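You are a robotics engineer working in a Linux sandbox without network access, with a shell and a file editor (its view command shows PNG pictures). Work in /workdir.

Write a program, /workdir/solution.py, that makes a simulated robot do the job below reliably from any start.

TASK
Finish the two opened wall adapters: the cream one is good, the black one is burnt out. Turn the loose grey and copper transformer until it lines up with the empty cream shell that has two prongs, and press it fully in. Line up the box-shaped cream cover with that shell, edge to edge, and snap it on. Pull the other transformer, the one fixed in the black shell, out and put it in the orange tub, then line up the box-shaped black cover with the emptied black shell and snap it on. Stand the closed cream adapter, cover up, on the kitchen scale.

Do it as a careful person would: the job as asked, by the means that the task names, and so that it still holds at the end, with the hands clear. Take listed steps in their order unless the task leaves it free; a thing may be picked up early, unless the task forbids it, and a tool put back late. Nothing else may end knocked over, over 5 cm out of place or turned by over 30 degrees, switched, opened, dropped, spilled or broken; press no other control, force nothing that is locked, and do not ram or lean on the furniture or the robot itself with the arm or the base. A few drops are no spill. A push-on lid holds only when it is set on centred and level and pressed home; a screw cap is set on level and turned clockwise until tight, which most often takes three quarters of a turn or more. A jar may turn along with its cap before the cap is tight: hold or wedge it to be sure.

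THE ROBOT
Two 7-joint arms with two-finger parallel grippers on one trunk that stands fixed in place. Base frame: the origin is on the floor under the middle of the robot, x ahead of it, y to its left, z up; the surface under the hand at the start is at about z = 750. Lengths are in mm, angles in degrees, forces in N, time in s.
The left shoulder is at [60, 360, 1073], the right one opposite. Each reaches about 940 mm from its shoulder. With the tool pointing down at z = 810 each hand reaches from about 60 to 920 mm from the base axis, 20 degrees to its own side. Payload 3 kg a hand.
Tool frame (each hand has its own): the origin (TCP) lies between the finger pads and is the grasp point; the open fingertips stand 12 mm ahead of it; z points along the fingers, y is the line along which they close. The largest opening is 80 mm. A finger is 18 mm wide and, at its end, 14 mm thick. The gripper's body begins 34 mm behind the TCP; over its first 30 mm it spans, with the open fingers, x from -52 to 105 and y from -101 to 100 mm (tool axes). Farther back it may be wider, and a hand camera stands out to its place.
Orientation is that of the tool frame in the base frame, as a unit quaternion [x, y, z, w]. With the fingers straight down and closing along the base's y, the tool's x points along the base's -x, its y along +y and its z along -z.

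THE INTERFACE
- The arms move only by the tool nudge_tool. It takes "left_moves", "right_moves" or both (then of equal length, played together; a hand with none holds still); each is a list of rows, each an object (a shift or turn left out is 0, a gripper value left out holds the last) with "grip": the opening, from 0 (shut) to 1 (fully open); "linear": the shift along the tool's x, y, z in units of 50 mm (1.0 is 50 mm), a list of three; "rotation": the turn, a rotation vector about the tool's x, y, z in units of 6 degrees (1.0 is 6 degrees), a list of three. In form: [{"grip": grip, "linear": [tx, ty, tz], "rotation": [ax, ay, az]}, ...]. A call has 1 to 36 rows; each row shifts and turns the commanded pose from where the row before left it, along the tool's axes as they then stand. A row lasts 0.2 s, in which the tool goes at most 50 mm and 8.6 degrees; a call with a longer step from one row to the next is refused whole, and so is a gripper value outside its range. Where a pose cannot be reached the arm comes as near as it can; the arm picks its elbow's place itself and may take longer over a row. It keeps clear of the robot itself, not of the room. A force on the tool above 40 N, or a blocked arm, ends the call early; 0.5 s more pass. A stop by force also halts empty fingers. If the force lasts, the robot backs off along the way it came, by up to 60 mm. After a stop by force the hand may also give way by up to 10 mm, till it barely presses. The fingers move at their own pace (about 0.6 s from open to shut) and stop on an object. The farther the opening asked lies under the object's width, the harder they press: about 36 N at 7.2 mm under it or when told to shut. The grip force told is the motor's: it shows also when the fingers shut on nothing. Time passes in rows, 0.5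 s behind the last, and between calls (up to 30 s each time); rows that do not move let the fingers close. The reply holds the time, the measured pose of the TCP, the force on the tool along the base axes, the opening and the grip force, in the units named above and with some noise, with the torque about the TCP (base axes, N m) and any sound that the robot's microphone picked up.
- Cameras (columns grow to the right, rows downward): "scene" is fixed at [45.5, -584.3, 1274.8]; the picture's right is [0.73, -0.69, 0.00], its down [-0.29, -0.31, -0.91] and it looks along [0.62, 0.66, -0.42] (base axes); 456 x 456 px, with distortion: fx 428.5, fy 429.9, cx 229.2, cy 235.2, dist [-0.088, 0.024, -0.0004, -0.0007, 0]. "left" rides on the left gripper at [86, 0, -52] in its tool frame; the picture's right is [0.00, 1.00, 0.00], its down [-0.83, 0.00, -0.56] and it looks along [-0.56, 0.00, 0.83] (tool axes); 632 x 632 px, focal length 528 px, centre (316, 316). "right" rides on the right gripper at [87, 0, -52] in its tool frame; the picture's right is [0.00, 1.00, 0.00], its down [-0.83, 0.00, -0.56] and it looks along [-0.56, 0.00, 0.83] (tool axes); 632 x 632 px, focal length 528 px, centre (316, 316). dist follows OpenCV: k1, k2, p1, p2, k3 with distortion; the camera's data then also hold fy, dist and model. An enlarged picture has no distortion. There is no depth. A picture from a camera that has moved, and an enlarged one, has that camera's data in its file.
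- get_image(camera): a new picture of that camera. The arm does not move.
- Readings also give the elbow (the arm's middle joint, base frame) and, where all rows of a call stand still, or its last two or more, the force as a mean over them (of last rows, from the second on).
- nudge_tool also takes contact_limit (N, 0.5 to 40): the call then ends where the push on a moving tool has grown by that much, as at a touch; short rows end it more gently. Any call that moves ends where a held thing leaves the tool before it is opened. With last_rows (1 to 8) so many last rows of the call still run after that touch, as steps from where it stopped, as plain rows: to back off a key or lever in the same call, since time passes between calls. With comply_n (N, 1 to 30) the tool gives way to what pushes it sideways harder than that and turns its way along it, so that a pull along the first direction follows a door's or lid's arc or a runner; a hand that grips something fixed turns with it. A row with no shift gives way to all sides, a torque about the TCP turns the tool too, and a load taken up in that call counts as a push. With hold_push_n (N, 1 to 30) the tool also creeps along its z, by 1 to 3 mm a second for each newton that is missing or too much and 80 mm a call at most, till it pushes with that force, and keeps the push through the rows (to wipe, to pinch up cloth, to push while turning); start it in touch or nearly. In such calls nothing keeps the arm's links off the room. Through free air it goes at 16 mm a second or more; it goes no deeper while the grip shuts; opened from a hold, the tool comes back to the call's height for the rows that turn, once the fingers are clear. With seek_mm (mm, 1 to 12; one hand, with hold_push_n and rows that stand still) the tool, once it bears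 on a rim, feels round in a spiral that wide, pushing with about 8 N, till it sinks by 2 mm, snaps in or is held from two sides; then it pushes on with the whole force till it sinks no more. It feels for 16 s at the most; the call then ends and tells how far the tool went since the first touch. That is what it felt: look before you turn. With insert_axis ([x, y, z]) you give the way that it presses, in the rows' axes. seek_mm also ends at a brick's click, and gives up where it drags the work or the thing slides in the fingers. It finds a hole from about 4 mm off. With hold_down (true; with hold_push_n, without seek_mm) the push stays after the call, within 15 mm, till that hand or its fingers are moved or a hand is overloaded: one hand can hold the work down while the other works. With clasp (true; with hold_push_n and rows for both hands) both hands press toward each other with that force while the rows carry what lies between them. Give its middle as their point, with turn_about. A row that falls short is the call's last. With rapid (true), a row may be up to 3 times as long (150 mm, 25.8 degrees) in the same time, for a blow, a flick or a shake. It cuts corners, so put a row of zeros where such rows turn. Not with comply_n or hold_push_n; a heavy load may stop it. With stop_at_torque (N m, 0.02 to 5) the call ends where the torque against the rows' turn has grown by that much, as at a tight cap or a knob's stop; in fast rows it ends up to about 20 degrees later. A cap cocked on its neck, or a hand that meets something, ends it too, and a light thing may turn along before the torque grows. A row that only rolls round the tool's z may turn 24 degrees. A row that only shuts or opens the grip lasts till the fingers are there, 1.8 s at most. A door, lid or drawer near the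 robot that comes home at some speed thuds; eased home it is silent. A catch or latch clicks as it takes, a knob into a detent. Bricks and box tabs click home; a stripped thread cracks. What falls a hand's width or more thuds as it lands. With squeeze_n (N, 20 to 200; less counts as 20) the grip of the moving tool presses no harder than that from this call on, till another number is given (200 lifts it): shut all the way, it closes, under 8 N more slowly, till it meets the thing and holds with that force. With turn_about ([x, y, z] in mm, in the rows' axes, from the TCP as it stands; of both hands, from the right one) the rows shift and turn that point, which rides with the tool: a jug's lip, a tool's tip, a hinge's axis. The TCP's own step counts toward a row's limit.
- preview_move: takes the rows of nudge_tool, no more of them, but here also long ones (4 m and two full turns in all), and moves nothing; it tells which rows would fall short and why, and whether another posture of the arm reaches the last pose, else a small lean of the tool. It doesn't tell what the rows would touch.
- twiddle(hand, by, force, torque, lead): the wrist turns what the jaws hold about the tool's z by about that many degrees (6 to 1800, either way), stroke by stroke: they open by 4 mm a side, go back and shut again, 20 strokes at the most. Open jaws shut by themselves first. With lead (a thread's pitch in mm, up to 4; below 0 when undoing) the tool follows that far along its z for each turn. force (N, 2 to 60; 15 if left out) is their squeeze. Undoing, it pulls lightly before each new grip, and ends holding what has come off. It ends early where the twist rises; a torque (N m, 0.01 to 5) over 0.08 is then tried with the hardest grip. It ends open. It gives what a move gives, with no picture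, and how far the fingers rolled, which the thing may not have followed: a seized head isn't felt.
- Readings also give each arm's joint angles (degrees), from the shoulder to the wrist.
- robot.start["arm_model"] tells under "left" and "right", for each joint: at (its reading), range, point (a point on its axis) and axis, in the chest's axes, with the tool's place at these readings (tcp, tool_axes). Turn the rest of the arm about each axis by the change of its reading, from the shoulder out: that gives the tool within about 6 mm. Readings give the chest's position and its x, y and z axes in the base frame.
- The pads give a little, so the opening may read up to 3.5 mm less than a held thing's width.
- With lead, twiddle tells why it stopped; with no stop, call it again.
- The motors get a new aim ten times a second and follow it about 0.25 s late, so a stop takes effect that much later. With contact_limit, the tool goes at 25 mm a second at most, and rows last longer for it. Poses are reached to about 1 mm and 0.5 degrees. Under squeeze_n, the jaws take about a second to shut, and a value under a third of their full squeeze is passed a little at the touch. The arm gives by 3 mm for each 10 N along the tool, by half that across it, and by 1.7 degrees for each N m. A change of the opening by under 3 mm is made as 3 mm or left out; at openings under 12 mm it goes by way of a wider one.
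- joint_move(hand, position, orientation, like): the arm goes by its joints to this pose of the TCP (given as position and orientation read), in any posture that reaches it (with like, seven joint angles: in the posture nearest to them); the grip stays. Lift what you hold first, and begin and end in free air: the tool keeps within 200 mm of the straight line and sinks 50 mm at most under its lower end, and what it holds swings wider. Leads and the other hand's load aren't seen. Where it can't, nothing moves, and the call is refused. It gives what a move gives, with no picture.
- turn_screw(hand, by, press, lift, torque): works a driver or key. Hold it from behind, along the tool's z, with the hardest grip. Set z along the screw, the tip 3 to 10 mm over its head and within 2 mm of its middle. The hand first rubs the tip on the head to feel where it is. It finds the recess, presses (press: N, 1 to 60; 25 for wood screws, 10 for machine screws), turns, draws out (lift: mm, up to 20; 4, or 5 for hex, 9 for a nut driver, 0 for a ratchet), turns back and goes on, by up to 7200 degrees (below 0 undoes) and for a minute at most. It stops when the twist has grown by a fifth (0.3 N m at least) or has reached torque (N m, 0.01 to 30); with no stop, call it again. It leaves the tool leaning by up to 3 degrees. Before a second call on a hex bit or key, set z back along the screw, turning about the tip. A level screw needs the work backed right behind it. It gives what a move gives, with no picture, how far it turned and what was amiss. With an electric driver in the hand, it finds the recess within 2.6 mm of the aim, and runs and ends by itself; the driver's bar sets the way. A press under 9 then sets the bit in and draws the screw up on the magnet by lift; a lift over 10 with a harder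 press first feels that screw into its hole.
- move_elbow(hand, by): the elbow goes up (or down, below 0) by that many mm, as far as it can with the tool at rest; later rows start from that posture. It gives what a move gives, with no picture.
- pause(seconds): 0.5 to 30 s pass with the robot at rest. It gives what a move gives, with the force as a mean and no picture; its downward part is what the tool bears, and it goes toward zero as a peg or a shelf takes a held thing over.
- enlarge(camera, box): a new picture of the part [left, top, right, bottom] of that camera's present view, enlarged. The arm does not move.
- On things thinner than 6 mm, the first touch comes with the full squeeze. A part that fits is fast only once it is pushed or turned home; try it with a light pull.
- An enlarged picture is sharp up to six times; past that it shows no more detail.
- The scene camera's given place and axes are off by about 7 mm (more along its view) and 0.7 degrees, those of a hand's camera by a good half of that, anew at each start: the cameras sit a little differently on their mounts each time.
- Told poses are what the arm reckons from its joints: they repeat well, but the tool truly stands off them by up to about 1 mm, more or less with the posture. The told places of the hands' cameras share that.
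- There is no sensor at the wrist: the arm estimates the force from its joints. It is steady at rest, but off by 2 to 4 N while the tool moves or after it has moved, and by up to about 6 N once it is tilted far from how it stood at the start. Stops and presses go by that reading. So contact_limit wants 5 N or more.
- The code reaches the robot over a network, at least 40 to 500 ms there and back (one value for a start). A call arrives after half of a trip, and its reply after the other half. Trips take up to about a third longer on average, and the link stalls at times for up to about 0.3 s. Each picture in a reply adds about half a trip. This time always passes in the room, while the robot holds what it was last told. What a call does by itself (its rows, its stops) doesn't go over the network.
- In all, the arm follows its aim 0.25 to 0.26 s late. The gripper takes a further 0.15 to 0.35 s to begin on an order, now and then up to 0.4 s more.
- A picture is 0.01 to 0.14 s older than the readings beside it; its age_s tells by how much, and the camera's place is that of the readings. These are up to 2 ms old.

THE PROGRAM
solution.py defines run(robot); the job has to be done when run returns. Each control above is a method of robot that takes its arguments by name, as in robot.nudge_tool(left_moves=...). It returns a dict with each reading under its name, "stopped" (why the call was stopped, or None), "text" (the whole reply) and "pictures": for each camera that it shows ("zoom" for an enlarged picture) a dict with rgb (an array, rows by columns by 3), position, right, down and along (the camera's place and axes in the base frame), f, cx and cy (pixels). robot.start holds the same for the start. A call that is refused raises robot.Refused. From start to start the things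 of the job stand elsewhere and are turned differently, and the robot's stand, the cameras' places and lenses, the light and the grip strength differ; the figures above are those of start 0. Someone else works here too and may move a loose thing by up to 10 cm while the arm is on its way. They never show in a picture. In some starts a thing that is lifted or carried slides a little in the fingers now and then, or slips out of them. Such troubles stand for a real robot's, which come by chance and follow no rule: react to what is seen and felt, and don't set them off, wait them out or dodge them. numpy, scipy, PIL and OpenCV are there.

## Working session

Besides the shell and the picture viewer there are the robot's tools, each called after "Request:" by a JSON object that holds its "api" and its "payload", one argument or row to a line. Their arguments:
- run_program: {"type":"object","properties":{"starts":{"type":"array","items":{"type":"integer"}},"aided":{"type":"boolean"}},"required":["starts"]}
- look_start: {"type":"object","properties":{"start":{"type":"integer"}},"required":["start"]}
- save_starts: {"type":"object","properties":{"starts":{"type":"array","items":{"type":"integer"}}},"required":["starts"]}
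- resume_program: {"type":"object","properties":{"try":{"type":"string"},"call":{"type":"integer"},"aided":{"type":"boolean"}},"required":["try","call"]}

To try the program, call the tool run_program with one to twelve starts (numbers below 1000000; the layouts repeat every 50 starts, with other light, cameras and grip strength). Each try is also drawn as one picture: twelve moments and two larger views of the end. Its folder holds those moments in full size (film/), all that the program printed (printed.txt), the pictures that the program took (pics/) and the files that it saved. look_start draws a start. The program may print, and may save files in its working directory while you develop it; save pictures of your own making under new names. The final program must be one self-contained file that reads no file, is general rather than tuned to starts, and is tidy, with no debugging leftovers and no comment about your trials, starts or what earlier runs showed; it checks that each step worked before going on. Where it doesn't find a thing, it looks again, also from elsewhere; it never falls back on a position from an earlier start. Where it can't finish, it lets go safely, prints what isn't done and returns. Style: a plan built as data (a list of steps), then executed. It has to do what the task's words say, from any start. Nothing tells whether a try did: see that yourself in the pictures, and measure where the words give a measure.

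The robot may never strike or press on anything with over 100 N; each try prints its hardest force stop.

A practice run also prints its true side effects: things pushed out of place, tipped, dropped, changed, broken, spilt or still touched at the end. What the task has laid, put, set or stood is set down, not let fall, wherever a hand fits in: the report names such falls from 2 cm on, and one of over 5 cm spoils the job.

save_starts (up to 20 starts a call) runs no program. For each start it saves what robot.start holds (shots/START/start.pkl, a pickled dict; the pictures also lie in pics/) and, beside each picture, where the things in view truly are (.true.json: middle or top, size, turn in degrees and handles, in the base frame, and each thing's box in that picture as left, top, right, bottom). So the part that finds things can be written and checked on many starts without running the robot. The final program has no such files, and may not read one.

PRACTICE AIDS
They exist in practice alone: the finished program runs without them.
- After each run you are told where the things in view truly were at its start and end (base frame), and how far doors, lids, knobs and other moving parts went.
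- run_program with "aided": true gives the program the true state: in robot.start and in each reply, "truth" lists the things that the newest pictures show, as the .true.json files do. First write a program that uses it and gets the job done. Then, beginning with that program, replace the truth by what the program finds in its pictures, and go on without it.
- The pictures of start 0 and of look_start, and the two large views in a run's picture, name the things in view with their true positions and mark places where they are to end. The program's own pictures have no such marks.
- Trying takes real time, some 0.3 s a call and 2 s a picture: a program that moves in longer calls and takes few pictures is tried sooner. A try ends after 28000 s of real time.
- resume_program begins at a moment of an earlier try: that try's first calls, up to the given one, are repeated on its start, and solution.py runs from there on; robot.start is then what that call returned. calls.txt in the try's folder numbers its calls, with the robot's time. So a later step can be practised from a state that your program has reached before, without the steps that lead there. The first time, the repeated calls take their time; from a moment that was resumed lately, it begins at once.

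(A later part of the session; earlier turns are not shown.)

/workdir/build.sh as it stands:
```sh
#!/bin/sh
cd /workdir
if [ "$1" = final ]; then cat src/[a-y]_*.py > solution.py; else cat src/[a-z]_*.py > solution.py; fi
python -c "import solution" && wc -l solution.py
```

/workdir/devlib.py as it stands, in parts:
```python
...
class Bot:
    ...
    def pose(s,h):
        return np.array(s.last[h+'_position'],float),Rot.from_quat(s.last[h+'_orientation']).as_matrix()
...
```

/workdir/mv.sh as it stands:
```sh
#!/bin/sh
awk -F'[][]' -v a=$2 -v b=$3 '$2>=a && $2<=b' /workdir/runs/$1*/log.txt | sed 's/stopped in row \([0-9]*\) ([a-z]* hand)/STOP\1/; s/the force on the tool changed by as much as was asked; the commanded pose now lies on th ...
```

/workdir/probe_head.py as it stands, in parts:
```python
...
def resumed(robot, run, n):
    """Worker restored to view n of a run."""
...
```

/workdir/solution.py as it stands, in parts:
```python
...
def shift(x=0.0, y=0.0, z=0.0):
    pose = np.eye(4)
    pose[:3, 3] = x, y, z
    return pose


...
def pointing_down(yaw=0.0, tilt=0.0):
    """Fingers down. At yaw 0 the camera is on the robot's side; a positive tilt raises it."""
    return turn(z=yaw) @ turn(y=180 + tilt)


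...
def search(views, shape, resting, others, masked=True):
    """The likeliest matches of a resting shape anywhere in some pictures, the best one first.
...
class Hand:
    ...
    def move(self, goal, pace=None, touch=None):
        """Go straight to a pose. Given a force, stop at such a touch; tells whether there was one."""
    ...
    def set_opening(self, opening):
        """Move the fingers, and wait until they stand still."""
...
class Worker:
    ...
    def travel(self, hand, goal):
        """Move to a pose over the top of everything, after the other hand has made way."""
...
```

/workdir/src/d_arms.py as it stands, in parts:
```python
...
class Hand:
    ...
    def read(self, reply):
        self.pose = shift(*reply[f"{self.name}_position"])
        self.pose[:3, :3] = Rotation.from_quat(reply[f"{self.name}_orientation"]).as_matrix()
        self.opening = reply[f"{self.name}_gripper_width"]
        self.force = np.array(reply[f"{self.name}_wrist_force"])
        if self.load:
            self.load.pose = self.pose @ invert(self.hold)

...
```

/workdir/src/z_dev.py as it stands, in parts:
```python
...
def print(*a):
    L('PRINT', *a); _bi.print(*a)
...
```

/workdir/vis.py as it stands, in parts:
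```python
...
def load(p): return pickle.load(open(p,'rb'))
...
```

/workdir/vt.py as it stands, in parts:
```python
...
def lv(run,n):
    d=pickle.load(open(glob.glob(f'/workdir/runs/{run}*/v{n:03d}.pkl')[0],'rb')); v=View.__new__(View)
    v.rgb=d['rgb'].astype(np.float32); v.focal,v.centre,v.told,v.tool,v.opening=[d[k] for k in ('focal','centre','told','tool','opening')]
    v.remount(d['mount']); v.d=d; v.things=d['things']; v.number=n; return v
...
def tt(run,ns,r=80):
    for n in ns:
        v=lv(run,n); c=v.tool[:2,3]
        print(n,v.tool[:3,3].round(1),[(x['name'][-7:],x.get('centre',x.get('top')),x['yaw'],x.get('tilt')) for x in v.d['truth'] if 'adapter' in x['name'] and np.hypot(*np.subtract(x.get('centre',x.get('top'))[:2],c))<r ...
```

```bash
cd /workdir; cat vt.py probe_head.py p1.py; ls runs | tail -15; nproc
```

```text
# offline helpers
import pickle,glob,time,sys
exec(''.join(open(f).read() for f in sorted(glob.glob('/workdir/src/[a-g]_*.py'))))
def loadview(f,mount=None):
    d=pickle.load(open(f,'rb')); p,R=d['pose']; T=np.eye(4); T[:3,:3]=R; T[:3,3]=p
    d.setdefault('last',{'left_position':p*0,'right_gripper_width':80})
    h='left' if np.allclose(d['last']['left_position'],p,atol=.5) else 'right'
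    v=View(d['pic'],T,d['last'][h+'_gripper_width'],np.eye(4) if mount is None else mount); v.truth=d['truth']; v.h=h
    return v
def truths(truth):
    o=[]
    for x in truth or []:
        c=np.array(x.get('centre',x.get('top',[0,0,0])),float); n=x['name']
        if n=='adapter transformer': o.append(('T',shift(*c)@turn(z=x['yaw'])@shift(3,-8,-19)))
        if n=='wall adapter': o.append(('S',shift(*c)@turn(z=x['yaw'])@shift(8,-6.5,-11)))
        if n=='adapter cover': o.append(('C',shift(*c)@turn(z=x['yaw'])@shift(0,0,-15)))
        if n=='copper tub': o.append(('tub',shift(*c)@turn(z=x['yaw'])@shift(0,0,-32)))
        if n=='kitchen scale': o.append(('scale',shift(*c)@turn(z=x['yaw'])@shift(0,0,-9)))
    return o
def overlay(v,items,crop=True,size=600,gain=1.,text=''):
    k=4; im=cv2.resize(np.clip(v.rgb[:,:,::-1]*gain,0,255).astype(np.uint8),None,fx=k,fy=k,interpolation=cv2.INTER_CUBIC); U=[]
    im[cv2.resize(v.open_view,None,fx=k,fy=k)<.5,0]+=40
    for shape,pose,others in items:
        try: o=Outline(v,shape,pose,others,1.)
        except Trouble: continue
        off,tr=o.peaks(); U.append(o.pixels)
        for p,a,f,t in zip(o.pixels,o.across,off,tr):
            q=(p+.5)*k; d=a[::-1]*[1,-1]*8
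            cv2.line(im,tuple((q-d).astype(int)),tuple((q+d).astype(int)),(0,255,0) if t>0 and abs(f)<max(1,.5*o.scale) else (0,0,255),2)
    if crop and U:
        U=np.vstack(U)*k; c=(U.min(0)+U.max(0))/2; r=(U.max(0)-U.min(0)).max()*.62
        im=cv2.getRectSubPix(im,(int(2*r),int(2*r)),(float(c[0]),float(c[1])))
    im=cv2.resize(im,(size,size),interpolation=cv2.INTER_AREA); cv2.putText(im,text,(4,16),0,.5,(0,255,255),1)
    return im
def sheet(ims,c=4,f='my/m.png'):
    ims=list(ims)
    while len(ims)%c: ims.append(ims[0]*0)
    cv2.imwrite(f,np.vstack([np.hstack(ims[i:i+c]) for i in range(0,len(ims),c)]))
def render(v,shape,pose,others=(),size=300,gain=1.):
    U=v.project(transform(pose,shape.corners)); c=(U.min(0)+U.max(0))/2; r=(U.max(0)-U.min(0)).max()*.58
    px=np.stack(np.meshgrid(*[np.linspace(a-r,a+r,size) for a in c]),-1)
    col=cast(v.origin,v.rays(px.reshape(-1,2)),[(shape,pose),*others])[1].reshape(size,size,3)
    return [np.clip(i[:,:,::-1]*gain,0,255).astype(np.uint8).copy() for i in (v.sample(px),col)]
def lv(run,n):
    d=pickle.load(open(glob.glob(f'/workdir/runs/{run}*/v{n:03d}.pkl')[0],'rb')); v=View.__new__(View)
    v.rgb=d['rgb'].astype(np.float32); v.focal,v.centre,v.told,v.tool,v.opening=[d[k] for k in ('focal','centre','told','tool','opening')]
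    v.remount(d['mount']); v.d=d; v.things=d['things']; v.number=n; return v
def oth(v,*names): return [(new_thing(n).shape,p) for n,p in v.things.items() if n not in names]
def show(run,items,c=4,size=480,gain=1.4):
    ims=[]
    for n,name in items:
        v=lv(run,n)
        if name is None: ims.append(overlay(v,[],False,size,gain,str(n))); continue
        name=v.d['load'] if name=='L' else name
        ims.append(overlay(v,[(new_thing(name).shape,v.things[name],oth(v,name))],False,size,gain,f'{n} {name}'))
    sheet(ims,c)

def tt(run,ns,r=80):
    for n in ns:
        v=lv(run,n); c=v.tool[:2,3]
        print(n,v.tool[:3,3].round(1),[(x['name'][-7:],x.get('centre',x.get('top')),x['yaw'],x.get('tilt')) for x in v.d['truth'] if 'adapter' in x['name'] and np.hypot(*np.subtract(x.get('centre',x.get('top'))[:2],c))<r])

import pickle, glob
def resumed(robot, run, n):
    """Worker restored to view n of a run."""
    folder = glob.glob(f'/workdir/runs/{run}*')[0]
    d = pickle.load(open(f'{folder}/v{n:03d}.pkl', 'rb'))
    s0 = pickle.load(open('/workdir/shots/0/start.pkl', 'rb'))
    class R:
        start = s0; Refused = robot.Refused
        def __getattr__(s, k): return getattr(robot, k)
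    w = Worker(R()); _S['W'] = w
    w.arms.call('pause', seconds=0.5)
    for f in sorted(glob.glob(f'{folder}/v*.pkl')):
        e = pickle.load(open(f, 'rb')); h = getattr(w.arms, e['hand']); h.mount = e['mount']; h.lens = invert(e['tool']) @ e['told']
    hand = getattr(w.arms, d['hand'])
    for k, p in d['things'].items(): w.bench.add(k, p)
    w.bench.clutter = pickle.load(open(f'{folder}/clutter.pkl', 'rb'))
    first = pickle.load(open(f'{folder}/v023.pkl', 'rb'))['things']
    w.bench.work_area = cv2.convexHull(np.array([p[:2, 3] for k, p in first.items() if k not in ('tub', 'scale')], np.float32))
    if d['load']:
        hand.load = w.bench.things[d['load']]; hand.hold = invert(hand.load.pose) @ d['tool']; hand.grasp = hand.load.grasps[0]
    return w, hand
def tr(robot, hand):
    t = robot.get_image(camera=hand.name)['truth']
    return [(x['name'][-6:], x['centre'], x['yaw'], x['tilt']) for x in t if 'adapter' in x['name'] and 'centre' in x and np.hypot(*np.subtract(x['centre'][:2], hand.pose[:2, 3])) < 60]
def flip(w, thing, sides):
    real = Thing.tipped
    for k in sides:
        Thing.tipped = property(lambda s: True if s is thing else real.fget(s))
        L('FLIP', thing.name, k)
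        try: w.carry(thing, Goal(w.open_places(thing, thing.shape.rests[k])))
        finally: Thing.tipped = real
def _run(robot):
    w, hand = resumed(robot, '023_start1', 23)
    for name, sides in (('loose transformer', (1, 5)), ('cream cover', (1, 5)), ('loose transformer', (3,)), ('black cover', (1, 5))):
        thing = w.bench.things[name]
        try: flip(w, thing, sides)
        except Trouble as t: print('flip', t)
        thing.astray = True
        def stand(w): w.standing(name)
        print(name, perform(w, Step('stand ' + name, stand)))
023_start8
024_start1
025_start1
026_start10
026_start12
026_start14
026_start16
026_start19
026_start26
026_start32
026_start33
026_start39
026_start4
026_start6
026_start9
2
```

```bash
cd /workdir; ./mv.sh 026_start12 76 128 200; ./mv.sh 026_start12 262 270 200; python -c "
from vt import *
tt('026_start12',[30,31,33,35,36,57,58],120)"
```

```text
[76]     r 1  (535.7 -488.0 830.5 y-97.7 l0.9) F [1.1, -2.9, -4.6] w 43.5 j7 71.3 
[77]     r 2 7 (535.2 -488.3 800.8 y-97.7 l0.5) F [1.5, -3.2, -6.0] w 43.5 j7 68.0 
[78]     r 1 7 (537.7 -490.8 798.1 y-97.7 l1.1) F [1.2, -1.7, -2.2] w 43.5 j7 67.1 
[79]     r 8 6 (537.2 -490.8 794.1 y-97.7 l0.9) F [0.8, 0.8, -1.3] w 43.5 j7 66.8 ["STOP4: touch"]
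[80]     r 1  (537.2 -490.9 794.2 y-97.7 l0.9) F [0.6, 0.7, 0.5] w 57.6 j7 66.8 
[81]     r 4  (535.7 -491.2 858.5 y-97.7 l0.9) F [0.6, -1.5, 0.2] w 57.6 j7 73.2 
[82]   look right v030
[82]   REC v030 loose transformer True (538.4 -490.9 753.0 y172.4 l0.0) moved 0.7 0.0 ERR(-0.3 0.2 -1.0 y0.4) tilt0 0.78/0.9 0.62/0.9 0.1s
[83]     r 1  (539.0 -491.4 829.1 y-97.9 l0.2) F [-0.2, -2.5, -0.5] w 57.6 j7 70.6 
[84]     r 1  (538.6 -491.0 828.9 y-97.9 l0.2) F [1.3, -2.2, -1.8] w 0.0 j7 70.7 
[85]     r 1  (538.5 -491.1 810.9 y-97.3 l0.2) F [2.4, -0.6, -0.4] w 0.0 j7 68.8 
[86]     r 8 6 (538.8 -490.5 804.9 y-97.5 l0.3) F [1.2, -1.4, 0.8] w 0.0 j7 68.6 ["STOP5: touch"]
[87]     r 1 30 (538.6 -490.8 804.8 y-97.5 l0.2) F [1.6, 0.1, 4.9] w 0.0 j7 68.3 
[88]     r 1 30 (538.8 -490.8 804.8 y-97.5 l0.2) F [0.0, -0.2, 7.7] w 0.0 j7 68.4 
[89]     r 1 30 (538.6 -490.7 804.7 y-97.5 l0.3) F [1.7, -0.6, 9.7] w 0.0 j7 68.4 
[90]     r 1 30 (538.8 -490.6 804.7 y-97.7 l0.4) F [-0.7, -1.6, 12.3] w 0.0 j7 68.5 
[91]     r 1 30 (538.6 -490.4 804.6 y-97.7 l0.5) F [0.1, -1.5, 16.5] w 0.0 j7 68.4 
[92]     r 1 30 (538.6 -490.7 804.1 y-97.5 l0.4) F [0.8, 0.2, 19.4] w 0.0 j7 68.1 ['heard: snap']
[93]     r 7  (536.7 -490.5 860.5 y-97.7 l0.2) F [-0.8, -2.9, -2.6] w 0.0 j7 74.0 
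[94]     r 1  (536.7 -490.5 860.3 y-97.7 l0.2) F [-1.0, -2.8, -3.0] w 80.0 j7 74.0 
[95]     r 9  (555.2 -506.8 1041.3 y-45.3 l30.2) F [-1.1, -0.7, -0.3] w 80.0 j7 18.1 
[96]   look right v031
[96]   REC v031 open cream adapter True (537.7 -489.6 750.0 y173.2 l0.0) moved 0.7 0.2 ERR(-0.7 -1.1 0.0 y0.2) tilt0 0.89/0.9 0.75/0.9 0.1s
[96] STEP snap the cream cover on t 179.3 cpu 51
[97]     r 8  (570.4 -369.9 834.5 y-0.0 l0.2) F [1.8, -1.3, 0.6] w 80.0 j7 -5.5 
[98]     r 1  (570.5 -369.5 834.3 y-0.0 l0.2) F [2.3, -0.6, -0.2] w 72.0 j7 -5.5 
[99]   look right v032
[99]   REC v032 cream cover True (570.6 -369.5 750.0 y-90.0 l0.0) moved 0.1 0.0 ERR(-0.5 0.6 0.0 y0.0) tilt0 0.93/1.0 0.74/1.0 0.1s
[100]     r 1  (570.4 -369.2 805.5 y-0.0 l0.1) F [2.3, -1.5, 1.0] w 72.0 j7 -6.5 
[101]     r 1 8 (571.1 -369.3 770.1 y-0.0 l0.2) F [0.4, 0.3, 1.9] w 72.0 j7 -7.5 
[102]     r 1  (571.1 -369.4 770.0 y-0.0 l0.2) F [0.0, 0.3, 1.8] w 59.5 j7 -7.5 
[103]     r 1  (571.1 -369.4 770.0 y-0.0 l0.2) F [0.0, 0.3, 1.8] w 59.5 j7 -7.5 
[104]     r 3  (570.0 -369.5 829.1 y0.0 l0.2) F [4.1, -1.9, -2.2] w 59.5 j7 -5.5 
[105]     r 13  (535.5 -511.8 852.4 y-96.3 l0.2) F [1.0, -0.4, 0.5] w 59.5 j7 65.7 
[106]   look right v033
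[106]   LOAD v033 cream cover change [-0.6 -0.5 -0.2] [-0.2 -0.2 -0.2] ERR(-0.1 -0.2 0.2 y-0.6) tilt0 0.80/0.8 0.78/0.8 0.60/0.6 0.55/0.8 0.63/0.8 0.48/0.8 0.54/0.9 0.32/0.8 0.31/0.8 0.29/0.6 0.35/0.8
[106]   REC v033 open cream adapter True (537.7 -490.1 750.0 y173.4 l0.0) moved 0.5 0.2 ERR(-0.8 -0.6 0.0 y0.4) tilt0 0.86/0.8 0.71/0.7 0.1s
[107]     r 2  (537.2 -491.2 829.5 y-96.8 l0.4) F [0.5, -1.9, -0.1] w 59.5 j7 66.3 
[108]   look right v034
[108]   LOAD v034 cream cover change [-0.1 -0.3  0.1] [0.  0.1 0.3] ERR(-1.1 -0.1 0.4 y0.2) tilt1 0.81/0.8 0.82/0.8 0.62/0.6 0.57/0.8 0.58/0.8 0.47/0.8 0.50/0.9 0.82/0.8 0.32/0.8 0.29/0.6 0.39/0.8 0.3
[109]     r 1  (538.4 -492.4 829.7 y-96.9 l0.3) F [1.2, -2.4, -1.8] w 59.5 j7 66.1 
[110]     r 2 7 (537.9 -492.7 798.7 y-96.3 l0.3) F [1.5, -3.2, -0.4] w 59.5 j7 62.3 
[111]     r 1 7 (537.0 -491.2 797.4 y-96.3 l0.2) F [2.3, -1.3, 0.5] w 59.5 j7 62.1 
[112]     r 8 6 (536.9 -491.1 793.0 y-96.9 l0.2) F [3.3, -1.6, 1.1] w 59.5 j7 62.0 ["STOP4: touch"]
[113]     r 1  (536.9 -491.1 793.0 y-96.9 l0.2) F [3.4, -1.4, 0.9] w 71.7 j7 62.0 
[114]     r 4  (536.6 -491.0 857.9 y-96.9 l0.3) F [2.2, 0.9, -0.3] w 71.7 j7 70.2 
[115]   look right v035
[115]   REC v035 cream cover True (538.0 -490.7 772.0 y173.1 l0.0) moved 0.7 0.2 ERR(-1.1 0.6 -1.0 y0.1) tilt0 0.82/1.0 0.68/1.0 0.48/0.6 0.44/0.6 0.26/1.0 0.26/1.0 0.28/1.0 0.27/1.0 0.47/0.6 0.5s
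[116]     r 1  (539.1 -490.6 840.1 y-96.9 l0.2) F [0.1, -1.0, -1.7] w 71.7 j7 67.3 
[117]     r 1  (538.9 -490.6 839.9 y-96.9 l0.3) F [0.6, -1.7, -1.2] w 0.0 j7 67.3 
[118]     r 1  (537.7 -491.2 822.5 y-96.9 l0.3) F [0.6, -0.2, -0.6] w 0.0 j7 65.1 
[119]     r 8 6 (538.2 -490.4 815.6 y-96.9 l0.5) F [1.5, -0.3, 0.9] w 0.0 j7 65.4 ["STOP6: touch"]
[120]     r 1 30 (538.4 -490.4 815.4 y-96.9 l0.5) F [0.8, -0.1, 5.0] w 0.0 j7 65.3 
[121]     r 1 30 (538.7 -490.5 815.4 y-96.9 l0.4) F [-0.1, 0.0, 7.7] w 0.0 j7 65.2 
[122]     r 1 30 (538.4 -490.5 815.3 y-96.9 l0.5) F [2.3, -0.8, 8.4] w 0.0 j7 65.1 
[123]     r 1 30 (538.3 -490.4 815.2 y-96.9 l0.5) F [1.9, -1.0, 10.4] w 0.0 j7 65.1 
[124]     r 1 30 (537.9 -490.8 814.3 y-96.9 l0.4) F [-2.7, 0.3, 17.7] w 0.0 j7 64.8 ['heard: snap']
[125]     r 7  (536.7 -491.1 871.8 y-96.9 l0.3) F [1.4, -0.7, -1.7] w 0.0 j7 72.0 
[126]     r 1  (536.6 -491.0 871.9 y-96.9 l0.3) F [1.4, -0.6, -1.8] w 80.0 j7 72.0 
[127]     r 8  (553.5 -505.4 1041.3 y-45.2 l30.0) F [0.1, -0.3, 0.3] w 80.0 j7 16.7 
[128]   look right v036
[128]   REC v036 cream adapter True (537.9 -489.7 750.0 y173.2 l0.0) moved 0.2 0.3 ERR(-0.9 -1.0 0.0 y0.2) tilt0 0.94/0.9 0.68/0.9 0.1s
[128] STEP pull the transformer out of the black shell t 218.5 cpu 53
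[262]   look right v057
[262]   REC v057 cream adapter True (537.9 -489.9 750.0 y172.9 l0.0) moved 0.1 0.3 ERR(-1.0 -0.8 0.0 y-0.1) tilt0 0.81/0.9 0.62/1.0 0.1s
[263]     r 1  (536.9 -499.4 819.2 y82.7 l14.9) F [1.0, -0.4, -0.3] w 72.0 j7 -141.0 
[264]     r 1 8 (537.7 -488.9 786.0 y82.6 l14.9) F [0.6, 0.1, -0.7] w 72.0 j7 -144.0 
[265]     r 1  (537.6 -488.8 786.2 y82.7 l14.9) F [1.8, 0.1, -0.3] w 60.5 j7 -143.9 ['heard: pop']
[266]     r 1  (537.6 -488.8 786.2 y82.7 l14.9) F [1.8, 0.1, -0.3] w 60.5 j7 -143.9 
[267]     r 3  (538.0 -489.6 836.3 y82.7 l14.9) F [0.3, -1.1, -2.5] w 60.5 j7 -137.7 
[268]     r 30  (785.3 51.0 843.2 y45.6 l15.2) F [1.0, -0.1, -1.0] w 59.8 j7 -33.1 
[269]   look right v058
[269]   LOAD v058 cream adapter change [-0.  0.  0.] [ 0. -0. -0.] ERR(-29.3 235.2 57.0 y-134.4) tilt0 0.33/0.7 0.34/0.7 0.23/0.6 0.52/0.5 0.13/0.9 0.02/0.8 0.25/0.9 0.35/0.7 0.19/0.6 0.53/0.5 0.11/0.
[270]     r 1  (787.1 49.5 843.2 y44.4 l15.1) F [1.2, -1.0, 0.3] w 59.8 j7 -31.8 
30 [ 535.7 -491.2  858.5] [('sformer', [540.0, -499.0, 773.0], 172.0, 0), ('r shell', [537.0, -491.0, 753.0], 173.0, None), ('adapter', [544.0, -498.0, 761.0], 173.0, 0)]
31 [ 555.2 -506.8 1041.3] [('sformer', [539.0, -499.0, 773.0], 172.0, 0), ('r shell', [537.0, -491.0, 753.0], 173.0, None), ('adapter', [544.0, -498.0, 761.0], 173.0, 0)]
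33 [ 535.5 -511.8  852.4] [('sformer', [539.0, -499.0, 773.0], 172.0, 0), ('r shell', [537.0, -491.0, 753.0], 173.0, None), ('adapter', [544.0, -498.0, 761.0], 173.0, 0), ('r cover', [536.0, -511.0, 847.0], 174.0, 0)]
35 [ 536.6 -491.   857.9] [('sformer', [539.0, -499.0, 773.0], 172.0, 0), ('r shell', [537.0, -491.0, 753.0], 173.0, None), ('adapter', [544.0, -498.0, 761.0], 173.0, 0), ('r cover', [537.0, -490.0, 788.0], 173.0, 0)]
36 [ 553.5 -505.4 1041.3] [('sformer', [539.0, -498.0, 773.0], 172.0, 0), ('r shell', [537.0, -491.0, 753.0], 173.0, None), ('adapter', [544.0, -498.0, 761.0], 173.0, 0), ('r cover', [537.0, -491.0, 787.0], 173.0, 0)]
57 [ 536.4 -506.1  849.1] [('sformer', [539.0, -498.0, 773.0], 172.0, 0), ('r shell', [537.0, -491.0, 753.0], 173.0, None), ('adapter', [544.0, -498.0, 761.0], 173.0, 0), ('r cover', [537.0, -491.0, 787.0], 173.0, 0)]
58 [785.3  51.  843.2] [('r cover', [784.0, 50.0, 840.0], 136.0, 1)]
```

```bash
cd /workdir; for s in 6 10 26 33 39 4 14 19 32 9 16; do echo == $s; grep -B1 -A2 "heard: snap\|heard: .*snap" runs/026_start$s/log.txt | head -4 | sed 's/stopped in row \([0-9]*\) ([a-z]* hand)/STOP\1/' | cut -c1-210; done; grep -l "heard: pop" runs/0*/log.txt | while read f; do n=$(grep -c "heard: pop" $f); [ $n -gt 1 ] && echo $f $n; done
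```

```text
== 6
[75]     r 1 30 (484.5 -149.4 804.4 y17.2 l0.2) F [-1.9, -1.5, 16.9] w 0.0 j7 3.5 
[76]     r 1 30 (484.4 -149.6 804.1 y17.2 l0.2) F [-1.7, -0.8, 21.3] w 0.0 j7 3.3 ['heard: snap']
[77]     r 7  (483.4 -150.5 804.1 y17.2 l0.2) F [1.5, 2.1, -1.6] w 0.0 j7 3.4 ['STOP2: the force on the tool passed its limit at 58 N (the readings are from after the stop); the commanded pose is now the measur
[78]     r 7  (484.7 -150.0 868.7 y17.4 l0.4) F [1.3, 0.9, -1.1] w 0.0 j7 6.7 
== 10
[77]     r 1 30 (380.9 -38.8 804.3 y34.6 l0.4) F [0.3, -2.1, 27.2] w 0.0 j7 17.1 
[78]     r 1 30 (381.2 -38.8 803.9 y34.6 l0.4) F [-1.4, -0.6, 29.6] w 0.0 j7 17.0 ['heard: snap']
[79]     r 7  (379.6 -40.0 803.9 y34.4 l0.1) F [0.6, -0.4, 2.2] w 0.0 j7 16.9 ['STOP3: the force on the tool passed its limit at 64 N (the readings are from after the stop); the commanded pose is now the measur
[80]     r 7  (381.0 -39.8 868.7 y34.4 l0.1) F [1.1, 0.0, 0.5] w 0.0 j7 12.5 
== 26
[74]     r 1 30 (465.9 -209.7 804.7 y111.9 l0.3) F [-0.8, -0.9, 14.7] w 0.0 j7 -91.7 
[75]     r 1 30 (465.7 -209.7 803.7 y111.9 l0.4) F [-0.9, 1.0, 18.5] w 0.0 j7 -91.9 ['heard: snap']
[76]     r 7  (464.2 -210.1 804.0 y111.9 l0.1) F [1.6, -1.3, -0.6] w 1.8 j7 -91.7 ['STOP2: the force on the tool passed its limit at 45 N (the readings are from after the stop); the commanded pose is now the me
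[77]     r 7  (465.8 -210.0 868.2 y111.9 l0.2) F [0.6, -0.8, -1.1] w 0.0 j7 -91.6 
== 33
[76]     r 1 30 (500.0 -360.4 804.3 y61.0 l0.6) F [-0.8, -0.7, 20.7] w 0.0 j7 -56.9 
[77]     r 1 30 (500.0 -360.0 803.8 y61.0 l0.5) F [-2.3, -0.2, 24.9] w 0.0 j7 -56.7 ['heard: snap']
[78]     r 7  (498.7 -360.3 805.9 y61.0 l0.0) F [0.5, -0.9, 0.7] w 9.9 j7 -56.6 ['STOP3: the force on the tool passed its limit at 72 N (the readings are from after the stop); the commanded pose is now the meas
[79]     r 7  (499.2 -359.9 803.8 y61.0 l0.2) F [-0.1, -1.0, -0.6] w 0.0 j7 -56.7 ['STOP1: the force on the tool passed its limit at 40 N (the readings are from after the stop); the commanded pose is now the me
== 39
[72]     r 1 30 (370.7 -221.3 804.6 y13.1 l0.2) F [1.3, -0.6, 5.3] w 0.0 j7 4.1 
[73]     r 1 30 (370.2 -221.5 803.8 y13.1 l0.3) F [-1.0, -1.9, 0.5] w 0.0 j7 3.7 ['heard: snap', "STOP1: the force on the tool changed by as much as was asked; the commanded pose now lies on the row's line, as 
[74]     r 1 30 (369.8 -221.3 803.7 y13.1 l0.3) F [0.4, 0.5, 1.0] w 0.0 j7 4.1 ['STOP1: the force on the tool passed its limit at 40 N (the readings are from after the stop); the commanded pose is now the measu
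[75]     r 7  (370.6 -221.5 869.2 y13.1 l0.3) F [-0.8, -0.4, -1.2] w 0.0 j7 15.5 
== 4
[75]     r 1 30 (428.8 -199.7 804.2 y-7.3 l0.0) F [-3.2, -1.1, 18.9] w 0.0 j7 31.0 
[76]     r 1 30 (428.1 -200.3 803.8 y-7.3 l0.1) F [-3.3, -2.1, 22.4] w 0.0 j7 31.0 ['heard: snap']
[77]     r 7  (426.9 -200.9 860.4 y-7.3 l0.0) F [-0.5, 0.4, 0.2] w 0.0 j7 30.7 
[78]     r 1  (426.9 -200.9 860.2 y-7.3 l0.1) F [-0.5, 0.4, 0.3] w 79.5 j7 30.7 
== 14
[77]     r 1 30 (569.4 -21.7 804.1 y83.0 l0.3) F [-3.0, 0.1, 23.6] w 0.0 j7 -46.0 
[78]     r 1 30 (569.3 -21.9 803.8 y83.0 l0.2) F [-1.2, 0.6, 27.1] w 0.0 j7 -45.8 ['heard: snap']
[79]     r 7  (566.0 -25.0 853.9 y83.0 l0.1) F [0.5, 0.3, -2.2] w 0.0 j7 -46.3 
[80]     r 1  (566.0 -24.9 853.9 y83.0 l0.1) F [0.4, 0.2, -2.2] w 80.0 j7 -46.3 
== 19
[78]     r 1 30 (698.1 -342.2 804.7 y50.1 l0.4) F [-1.7, -1.6, 16.4] w 0.0 j7 -42.8 
[79]     r 1 30 (698.2 -342.3 804.5 y50.1 l0.5) F [-2.7, -0.1, 21.7] w 0.0 j7 -42.9 ['heard: snap']
[80]     r 7  (696.3 -343.3 858.1 y50.2 l0.1) F [-1.4, -1.8, -0.8] w 0.0 j7 -43.7 
[81]     r 1  (696.4 -343.2 858.1 y50.2 l0.1) F [-1.4, -1.8, -0.9] w 80.0 j7 -43.7 
== 32
[74]     r 1 30 (695.0 -398.0 804.6 y96.6 l0.4) F [-1.1, -0.3, 13.8] w 0.0 j7 -94.5 
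[75]     r 1 30 (695.1 -398.0 804.4 y96.6 l0.4) F [-1.6, -0.6, 15.0] w 0.0 j7 -94.5 ['heard: snap']
[76]     r 7  (692.8 -398.1 860.0 y96.6 l0.2) F [-1.5, -0.4, -1.4] w 0.0 j7 -95.3 
[77]     r 1  (692.9 -398.0 860.2 y96.6 l0.2) F [-1.4, 0.0, -1.0] w 79.4 j7 -95.3 
== 9
[98]     r 1 30 (750.1 -391.3 804.4 y170.5 l0.6) F [-3.4, 0.5, 31.1] w 0.0 j7 -156.8 
[99]     r 1 30 (750.0 -391.1 803.9 y170.5 l0.4) F [-9.3, 2.5, 32.7] w 0.0 j7 -156.9 ['heard: snap']
[100]     r 7  (748.1 -391.8 850.8 y170.5 l0.3) F [0.9, 0.5, -1.4] w 0.0 j7 -157.9 
[101]     r 1  (748.2 -391.6 850.6 y170.8 l0.3) F [0.5, 0.5, -1.3] w 79.9 j7 -158.1 
== 16
runs/023_start2/log.txt 2
runs/026_start12/log.txt 2
```

```bash
cd /workdir; ls runs/026_start12 | grep -v "^v0\|^v1" ; cat runs/026_start12/printed.txt | tail -20; python -c "
from vt import *
import re
for s in (4,6,9,10,12,14,19,26,32,33,39):
    L=open(f'runs/026_start{s}/log.txt').read()
    m=re.findall(r'REC v(\d+) (open cream adapter|cream adapter) True',L)
    o=[]
    for n,_ in m[:1]+m[-1:]:
        v=lv(f'026_start{s}/'[:-1]+'',int(n)) if False else None
        d=pickle.load(open(f'runs/026_start{s}/v{int(n):03d}.pkl','rb'))
        c=d['things'][_][:2,3]
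        o.append([(x['name'][-6:],x['centre'][2]) for x in d['truth'] if 'adapter' in x['name'] and 'centre' in x and np.hypot(*np.subtract(x['centre'][:2],c))<30])
    print(s,o)
"
```

```text
calls.txt
clutter.pkl
film
film.png
log.txt
pics
printed.txt
solution.py
Trouble (press the loose transformer into the cream shell): the loose transformer slipped out of the fingers.
Trouble (stand the cream adapter on the scale): the cream adapter does not come to rest at the right height.
Trouble (stand the cream adapter on the scale): the cream adapter slipped out of the fingers.
Trouble (stand the cream adapter on the scale): the cream adapter does not come to rest at the right height.
Trouble (stand the cream adapter on the scale): the cream adapter does not come to rest at the right height.
Trouble (stand the cream adapter on the scale): the cream adapter slipped out of the fingers.
Trouble (stand the cream adapter on the scale): the cream adapter slipped out of the fingers.
Trouble (stand the cream adapter on the scale): the cream adapter does not come to rest at the right height.
Not done: stand the cream adapter on the scale; take the hands away.
calls 511 pics 109 robot s 764.9 real s 1022
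4 [[('former', 772.0), ('dapter', 761.0)], [('former', 790.0), ('dapter', 779.0), (' cover', 805.0)]]
6 [[('former', 773.0), ('dapter', 761.0)], [('former', 790.0), ('dapter', 779.0), (' cover', 805.0)]]
9 [[('former', 772.0), ('dapter', 761.0)], [('former', 790.0), ('dapter', 779.0), (' cover', 805.0)]]
10 [[('former', 772.0), ('dapter', 761.0)], [('former', 790.0), ('dapter', 779.0), (' cover', 805.0)]]
12 [[('former', 773.0), ('dapter', 761.0)], [(' cover', 765.0)]]
14 [[('former', 773.0), ('dapter', 761.0)], [('former', 791.0), ('dapter', 779.0), (' cover', 805.0)]]
19 [[('former', 773.0), ('dapter', 761.0)], [('former', 791.0), ('dapter', 779.0), (' cover', 805.0)]]
26 [[('former', 772.0), ('dapter', 761.0)], [('former', 790.0), ('dapter', 779.0), (' cover', 805.0)]]
32 [[('former', 773.0), ('dapter', 761.0)], [('former', 791.0), ('dapter', 779.0), (' cover', 805.0)]]
33 [[('former', 772.0), ('dapter', 761.0)], [('former', 772.0), ('dapter', 761.0), (' cover', 787.0)]]
39 [[('former', 773.0), ('dapter', 761.0)], [('former', 791.0), ('dapter', 779.0), (' cover', 805.0)]]
```

```bash
cd /workdir; grep -B6 -A3 "heard: pop" runs/023_start2/log.txt | cut -c1-200; ./mv.sh 026_start33 76 84 420; ./mv.sh 026_start39 70 75 420; grep -h "passed its limit" runs/02[3-6]*/log.txt | cut -c1-200
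```

```text
[153]     l 1 30 (606.9 28.4 789.4 y51.7 l55.0) F [6.4, 0.4, -5.3] w 43.9 j7 48.7 
[154]     r 1 30 (592.1 9.8 767.0 y51.7 l28.1) F [-3.9, 0.5, 10.3] w 61.5 j7 -40.9 
[155]     l 1 30 (606.9 28.5 789.6 y51.7 l55.0) F [7.6, -0.6, -10.1] w 43.9 j7 48.7 
[156]     r 1 30 (592.0 9.9 767.1 y51.5 l28.4) F [-2.9, 0.2, 11.7] w 61.5 j7 -41.0 
[157]     l 1 30 (606.7 28.5 789.9 y51.7 l55.0) F [7.5, 0.9, -12.3] w 43.9 j7 48.7 
[158]     r 1 30 (591.9 10.0 767.2 y51.5 l28.5) F [-5.0, -0.5, 13.8] w 61.5 j7 -41.1 
[159]     l 1 30 (606.5 27.0 796.4 y51.5 l55.2) F [2.2, 0.5, -3.7] w 43.9 j7 48.7 ['heard: pop']
[160]     l 1 15 (603.5 22.4 793.6 y51.2 l54.9) F [1.2, 0.1, -3.2] w 43.9 j7 49.0 
[161]     l 6 6 (604.0 21.1 790.2 y51.3 l55.1) F [2.1, -1.0, -0.8] w 43.9 j7 48.9 ["stopped in row 5 (left hand): the force on the tool changed by as much as was asked; the commanded pose now lies on 
[162]     l 1  (603.9 21.3 790.1 y51.3 l55.1) F [1.3, -0.3, -0.1] w 63.9 j7 48.9 
--
[280]     l 17  (613.4 -112.4 842.7 y-30.2 l29.7) F [-1.3, -1.4, 0.9] w 80.0 j7 49.1 
[281]     l 1  (612.1 -113.5 842.5 y-30.3 l29.7) F [-0.9, -0.9, 1.2] w 72.0 j7 49.3 
[282]   look left v059
[282]   REC v059 cream adapter True (642.0 -132.1 750.0 y-120.1 l0.0) moved 3.2 0.1 ERR(1.0 1.2 0.0 y-0.1) tilt0 0.80/1.0 0.71/1.0 0.1s
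[283]     l 1  (628.2 -122.6 816.4 y-29.9 l30.4) F [1.1, -0.6, 1.4] w 72.0 j7 49.9 
[284]     l 1 8 (641.4 -132.2 785.9 y-29.9 l29.9) F [0.4, 1.2, 2.7] w 72.0 j7 48.0 
[285]     l 1  (641.4 -132.2 787.2 y-29.9 l29.9) F [-0.2, 0.3, 4.9] w 60.6 j7 48.0 ['heard: pop']
[286]     l 1  (641.4 -132.2 787.2 y-29.9 l29.9) F [-0.2, 0.4, 5.0] w 60.6 j7 48.0 
[287]     l 3  (641.5 -131.7 836.3 y-29.8 l29.8) F [1.4, 0.8, 0.5] w 60.6 j7 46.0 
[288]     l 14  (837.7 46.9 844.2 y-15.2 l30.7) F [0.7, -0.7, 1.0] w 60.6 j7 28.1 
[76]     r 1 30 (500.0 -360.4 804.3 y61.0 l0.6) F [-0.8, -0.7, 20.7] w 0.0 j7 -56.9 
[77]     r 1 30 (500.0 -360.0 803.8 y61.0 l0.5) F [-2.3, -0.2, 24.9] w 0.0 j7 -56.7 ['heard: snap']
[78]     r 7  (498.7 -360.3 805.9 y61.0 l0.0) F [0.5, -0.9, 0.7] w 9.9 j7 -56.6 ['STOP3: the force on the tool passed its limit at 72 N (the readings are from after the stop); the commanded pose is now the measured one']
[79]     r 7  (499.2 -359.9 803.8 y61.0 l0.2) F [-0.1, -1.0, -0.6] w 0.0 j7 -56.7 ['STOP1: the force on the tool passed its limit at 40 N (the readings are from after the stop); the commanded pose is now the measured one']
[80]     r 7  (499.5 -360.0 868.1 y61.0 l0.4) F [-0.7, -2.2, -0.3] w 0.0 j7 -60.2 
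[81]     r 1  (499.8 -359.8 868.5 y61.0 l0.2) F [-0.9, -1.5, -1.1] w 79.9 j7 -60.2 
[82]     r 5  (509.2 -339.8 1041.8 y60.1 l29.8) F [-2.0, -2.0, -0.4] w 79.9 j7 -40.4 
[83]   look right v027
[83]   REC v027 open cream adapter True (498.6 -361.1 750.0 y151.0 l0.0) moved 0.4 0.1 ERR(0.2 0.8 0.0 y0.0) tilt0 0.87/0.9 0.72/0.9 0.1s
[83] STEP snap the cream cover on t 149.5 cpu 34
[84]     r 17  (619.7 -371.4 834.9 y-179.8 l0.3) F [-0.4, -1.0, -0.6] w 79.9 j7 -171.5 
[70]     r 9 6 (370.5 -221.3 804.7 y13.1 l0.3) F [0.9, -0.5, 2.8] w 0.0 j7 4.1 ["STOP6: touch"]
[71]     r 1 30 (370.7 -221.7 804.7 y13.1 l0.3) F [1.1, 2.5, 3.6] w 0.0 j7 3.5 
[72]     r 1 30 (370.7 -221.3 804.6 y13.1 l0.2) F [1.3, -0.6, 5.3] w 0.0 j7 4.1 
[73]     r 1 30 (370.2 -221.5 803.8 y13.1 l0.3) F [-1.0, -1.9, 0.5] w 0.0 j7 3.7 ['heard: snap', "STOP1: touch"]
[74]     r 1 30 (369.8 -221.3 803.7 y13.1 l0.3) F [0.4, 0.5, 1.0] w 0.0 j7 4.1 ['STOP1: the force on the tool passed its limit at 40 N (the readings are from after the stop); the commanded pose is now the measured one']
[75]     r 7  (370.6 -221.5 869.2 y13.1 l0.3) F [-0.8, -0.4, -1.2] w 0.0 j7 15.5 
[78]     r 7  (722.5 -376.6 803.9 y92.1 l0.2) F [-1.2, -0.5, -0.5] w 0.0 j7 -87.2 ['stopped in row 3 (right hand): the force on the tool passed its limit at 40 N (the readings are from after the stop)
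[75]     r 1 30 (442.1 -73.3 804.1 y179.2 l0.3) F [-0.9, 0.2, -0.8] w 10.0 j7 -127.2 ['heard: snap', 'stopped in row 1 (right hand): the force on the tool passed its limit at 51 N (the readings are fr
[76]     r 1 30 (442.0 -72.6 804.1 y179.2 l0.2) F [-0.1, 1.5, -0.6] w 0.0 j7 -127.1 ['stopped in row 1 (right hand): the force on the tool passed its limit at 40 N (the readings are from after the sto
[77]     r 1 30 (441.8 -72.6 804.2 y179.2 l0.2) F [0.3, 1.1, 0.1] w 0.0 j7 -127.2 ['stopped in row 1 (right hand): the force on the tool passed its limit at 40 N (the readings are from after the stop)
[78]     r 1 30 (441.6 -72.3 803.7 y179.2 l0.2) F [-1.5, -1.3, 3.1] w 0.0 j7 -127.2 ['stopped in row 1 (right hand): the force on the tool passed its limit at 56 N (the readings are from after the sto
[174]     l 1  (449.6 13.5 791.8 y-144.7 l0.1) F [0.6, 0.0, 0.7] w 47.9 j7 -75.6 ['stopped in row 1 (left hand): the force on the tool passed its limit at 40 N (the readings are from after the stop); 
[79]     r 7  (379.6 -40.0 803.9 y34.4 l0.1) F [0.6, -0.4, 2.2] w 0.0 j7 16.9 ['stopped in row 3 (right hand): the force on the tool passed its limit at 64 N (the readings are from after the stop); th
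[76]     r 7  (464.2 -210.1 804.0 y111.9 l0.1) F [1.6, -1.3, -0.6] w 1.8 j7 -91.7 ['stopped in row 2 (right hand): the force on the tool passed its limit at 45 N (the readings are from after the stop)
[53]     r 1  (486.4 -18.2 789.3 y-29.9 l0.1) F [0.7, -0.9, 0.3] w 43.6 j7 71.3 ['stopped in row 1 (right hand): the force on the tool passed its limit at 40 N (the readings are from after the stop); 
[78]     r 7  (498.7 -360.3 805.9 y61.0 l0.0) F [0.5, -0.9, 0.7] w 9.9 j7 -56.6 ['stopped in row 3 (right hand): the force on the tool passed its limit at 72 N (the readings are from after the stop); 
[79]     r 7  (499.2 -359.9 803.8 y61.0 l0.2) F [-0.1, -1.0, -0.6] w 0.0 j7 -56.7 ['stopped in row 1 (right hand): the force on the tool passed its limit at 40 N (the readings are from after the stop)
[74]     r 1 30 (369.8 -221.3 803.7 y13.1 l0.3) F [0.4, 0.5, 1.0] w 0.0 j7 4.1 ['stopped in row 1 (right hand): the force on the tool passed its limit at 40 N (the readings are from after the stop); t
[77]     r 7  (483.4 -150.5 804.1 y17.2 l0.2) F [1.5, 2.1, -1.6] w 0.0 j7 3.4 ['stopped in row 2 (right hand): the force on the tool passed its limit at 58 N (the readings are from after the stop); th
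```

```bash
cd /workdir; for s in 6 10 26 33 39 4 14 19 32 9 12; do echo -n "$s: "; grep -m1 -o "open cream adapter True ([^)]*)" runs/026_start$s/log.txt | tr '\n' ' '; grep -m1 "heard: snap" runs/026_start$s/log.txt | cut -c1-62; done; sed -n 70,84p runs/026_start33/calls.txt | cut -c1-160
cat > p2.py <<'E'
def _run(robot):
    w, hand = resumed(robot, '026_start33', 27)
    a = w.bench.things['open cream adapter']
    import re
    for name, yaw, op, tilt in (('A', -90, 0, 0), ('B', 0, 0, 0), ('C', 0, 14, 0), ('D', -90, 0, 4), ('E', 0, 0, 4)):
        spikes = []
        for k in range(8):
            top = a.pose @ shift(z=3 + 38 + 12.5) @ pointing_down(yaw, tilt)
            try:
                w.travel(hand, shift(z=25) @ top) if k == 0 else None
                hand.set_opening(op)
                hand.move(shift(z=8) @ top)
                u = hand.force
                hand.move(shift(z=-8) @ top, pace=2, touch=6)
                spot = hand.pose[:2, 3]
                call0 = w.arms.call
                def spy(c, **kw):
                    r = call0(c, **kw); m = re.search(r'limit at (\d+)', r['text'])
                    if m: spikes.append((k, int(m.group(1))))
                    elif r['stopped']: spikes.append((k, 't'))
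                    return r
                w.arms.call = spy
                for force in (9, 15, 21, 26):
                    felt = hand.force - u
                    hand.move(shift(*spot - hand.pose[:2, 3] + felt[:2] / 4, max((felt[2] - force) / 2.8, -4)) @ hand.pose, touch=30)
                hand.move(shift(z=30) @ hand.pose, pace=10)
                w.arms.call = call0
            except Trouble as t: print(t)
        print(name, spikes, w.arms.sounds)
E
./build.sh; cat probe_head.py p2.py >> solution.py
```

```text
6: open cream adapter True (484.6 -150.6 750.0 y18.0 l0.0) [76]     r 1 30 (484.4 -149.6 804.1 y17.2 l0.2) F [-1.7, -0.8,
10: open cream adapter True (381.2 -40.4 750.0 y-54.4 l0.0) [78]     r 1 30 (381.2 -38.8 803.9 y34.6 l0.4) F [-1.4, -0.6, 
26: open cream adapter True (466.8 -210.3 750.0 y21.8 l0.0) [75]     r 1 30 (465.7 -209.7 803.7 y111.9 l0.4) F [-0.9, 1.0,
33: open cream adapter True (498.6 -361.1 750.0 y151.0 l0.0) [77]     r 1 30 (500.0 -360.0 803.8 y61.0 l0.5) F [-2.3, -0.2,
39: open cream adapter True (370.6 -220.1 750.0 y14.8 l0.0) [73]     r 1 30 (370.2 -221.5 803.8 y13.1 l0.3) F [-1.0, -1.9,
4: open cream adapter True (427.8 -199.5 750.0 y-97.2 l0.0) [76]     r 1 30 (428.1 -200.3 803.8 y-7.3 l0.1) F [-3.3, -2.1,
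14: open cream adapter True (568.7 -23.2 750.0 y173.4 l0.0) [78]     r 1 30 (569.3 -21.9 803.8 y83.0 l0.2) F [-1.2, 0.6, 2
19: open cream adapter True (697.3 -343.2 750.0 y-39.1 l0.0) [79]     r 1 30 (698.2 -342.3 804.5 y50.1 l0.5) F [-2.7, -0.1,
32: open cream adapter True (694.6 -398.8 750.0 y6.4 l0.0) [75]     r 1 30 (695.1 -398.0 804.4 y96.6 l0.4) F [-1.6, -0.6,
9: open cream adapter True (750.8 -391.1 750.0 y-99.5 l0.0) [99]     r 1 30 (750.0 -391.1 803.9 y170.5 l0.4) F [-9.3, 2.5,
12: open cream adapter True (537.7 -489.6 750.0 y173.2 l0.0) [92]     r 1 30 (538.6 -490.7 804.1 y-97.5 l0.4) F [0.8, 0.2, 
70 135.5 s nudge_tool
71 136.4 s nudge_tool
72 137.3 s nudge_tool
73 138.2 s nudge_tool
74 139.1 s nudge_tool
75 140.0 s nudge_tool
76 140.9 s nudge_tool
77 141.9 s nudge_tool
78 143.0 s nudge_tool
79 143.8 s nudge_tool
80 145.9 s nudge_tool
81 147.8 s nudge_tool
82 149.5 s nudge_tool
83 149.7 s get_image
84 154.0 s nudge_tool
1703 solution.py
```

Request:
{"api": "resume_program", "payload": {
  "try": "026_start33",
  "call": 83,
  "aided": true
}}

```text
start 33: the program ran to its end; ended at 549 s after 332 calls; force stops 58, the hardest at 76 N; side effects: none; picture: runs/027_start33/film.png
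truly, at the start (base frame, mm): adapter transformer middle [479.0, -17.0, 769.0], turned 60.0 degrees; cream adapter shell top [499.0, -361.0, 753.0], turned 151.0 degrees; wall adapter middle [503.0, -371.0, 761.0], turned 151.0 degrees; adapter transformer middle [608.0, 23.0, 772.0], turned -90.0 degrees; copper tub middle [614.0, 322.0, 782.0], turned -177.0 degrees; wall adapter middle [607.0, 28.0, 761.0], turned -90.0 degrees; kitchen scale pan top [838.0, 50.0, 768.0], turned -90.0 degrees; adapter cover middle [600.0, 170.0, 765.0], turned -90.0 degrees; adapter cover middle [620.0, -370.0, 765.0], turned -90.0 degrees; small copper coil middle [645.0, 283.0, 760.0], turned -179.0 degrees; kitchen scale tare button middle [734.0, -5.0, 769.0], slid to -0.0 (shut 0.0, open 2.0); kitchen scale middle [820.0, 50.0, 759.0], turned -90.0 degrees
truly, at the end (base frame, mm): adapter transformer middle [523.0, -370.0, 772.0], turned 151.0 degrees; cream adapter shell top [524.0, -362.0, 753.0], turned 151.0 degrees; wall adapter middle [528.0, -371.0, 761.0], turned 151.0 degrees; adapter transformer middle [608.0, 23.0, 772.0], turned -90.0 degrees; copper tub middle [614.0, 322.0, 782.0], turned -177.0 degrees; wall adapter middle [607.0, 28.0, 761.0], turned -90.0 degrees; kitchen scale pan top [838.0, 50.0, 768.0], turned -90.0 degrees; adapter cover middle [620.0, -370.0, 765.0], turned -90.0 degrees; bundled power cord middle [768.0, -153.0, 763.0], turned -90.0 degrees; gold cable connector middle [873.0, -372.0, 756.0], turned -167.0 degrees; small copper coil middle [645.0, 283.0, 760.0], turned -179.0 degrees; kitchen scale tare button middle [734.0, -5.0, 769.0], slid to -0.0 (shut 0.0, open 2.0)
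truly, parts that move: kitchen scale tare button slides from 0 (shut) to 2 (open) mm: -0 at the start, -0 to -0 on the way, -0 at the end
A [(2, 54), (4, 40), (6, 54), (7, 58), (7, 50), (7, 41), (7, 40)] 
B [(0, 60), (0, 52), (0, 52), (0, 63), (0, 48), (0, 49), (0, 61), (2, 55), (2, 41), (2, 56), (2, 58), (3, 58), (4, 59), (4, 57), (4, 73), (4, 55), (5, 76), (5, 56), (5, 40)] 
C [] 
D [(0, 40), (0, 40), (0, 40), (0, 40), (1, 40), (1, 40), (4, 40), (4, 40), (6, 40), (6, 40), (7, 40), (7, 40), (7, 40)] 
E [(0, 40), (0, 40), (6, 40)] 
calls 332 pics 0 robot s 548.9 real s 392
```

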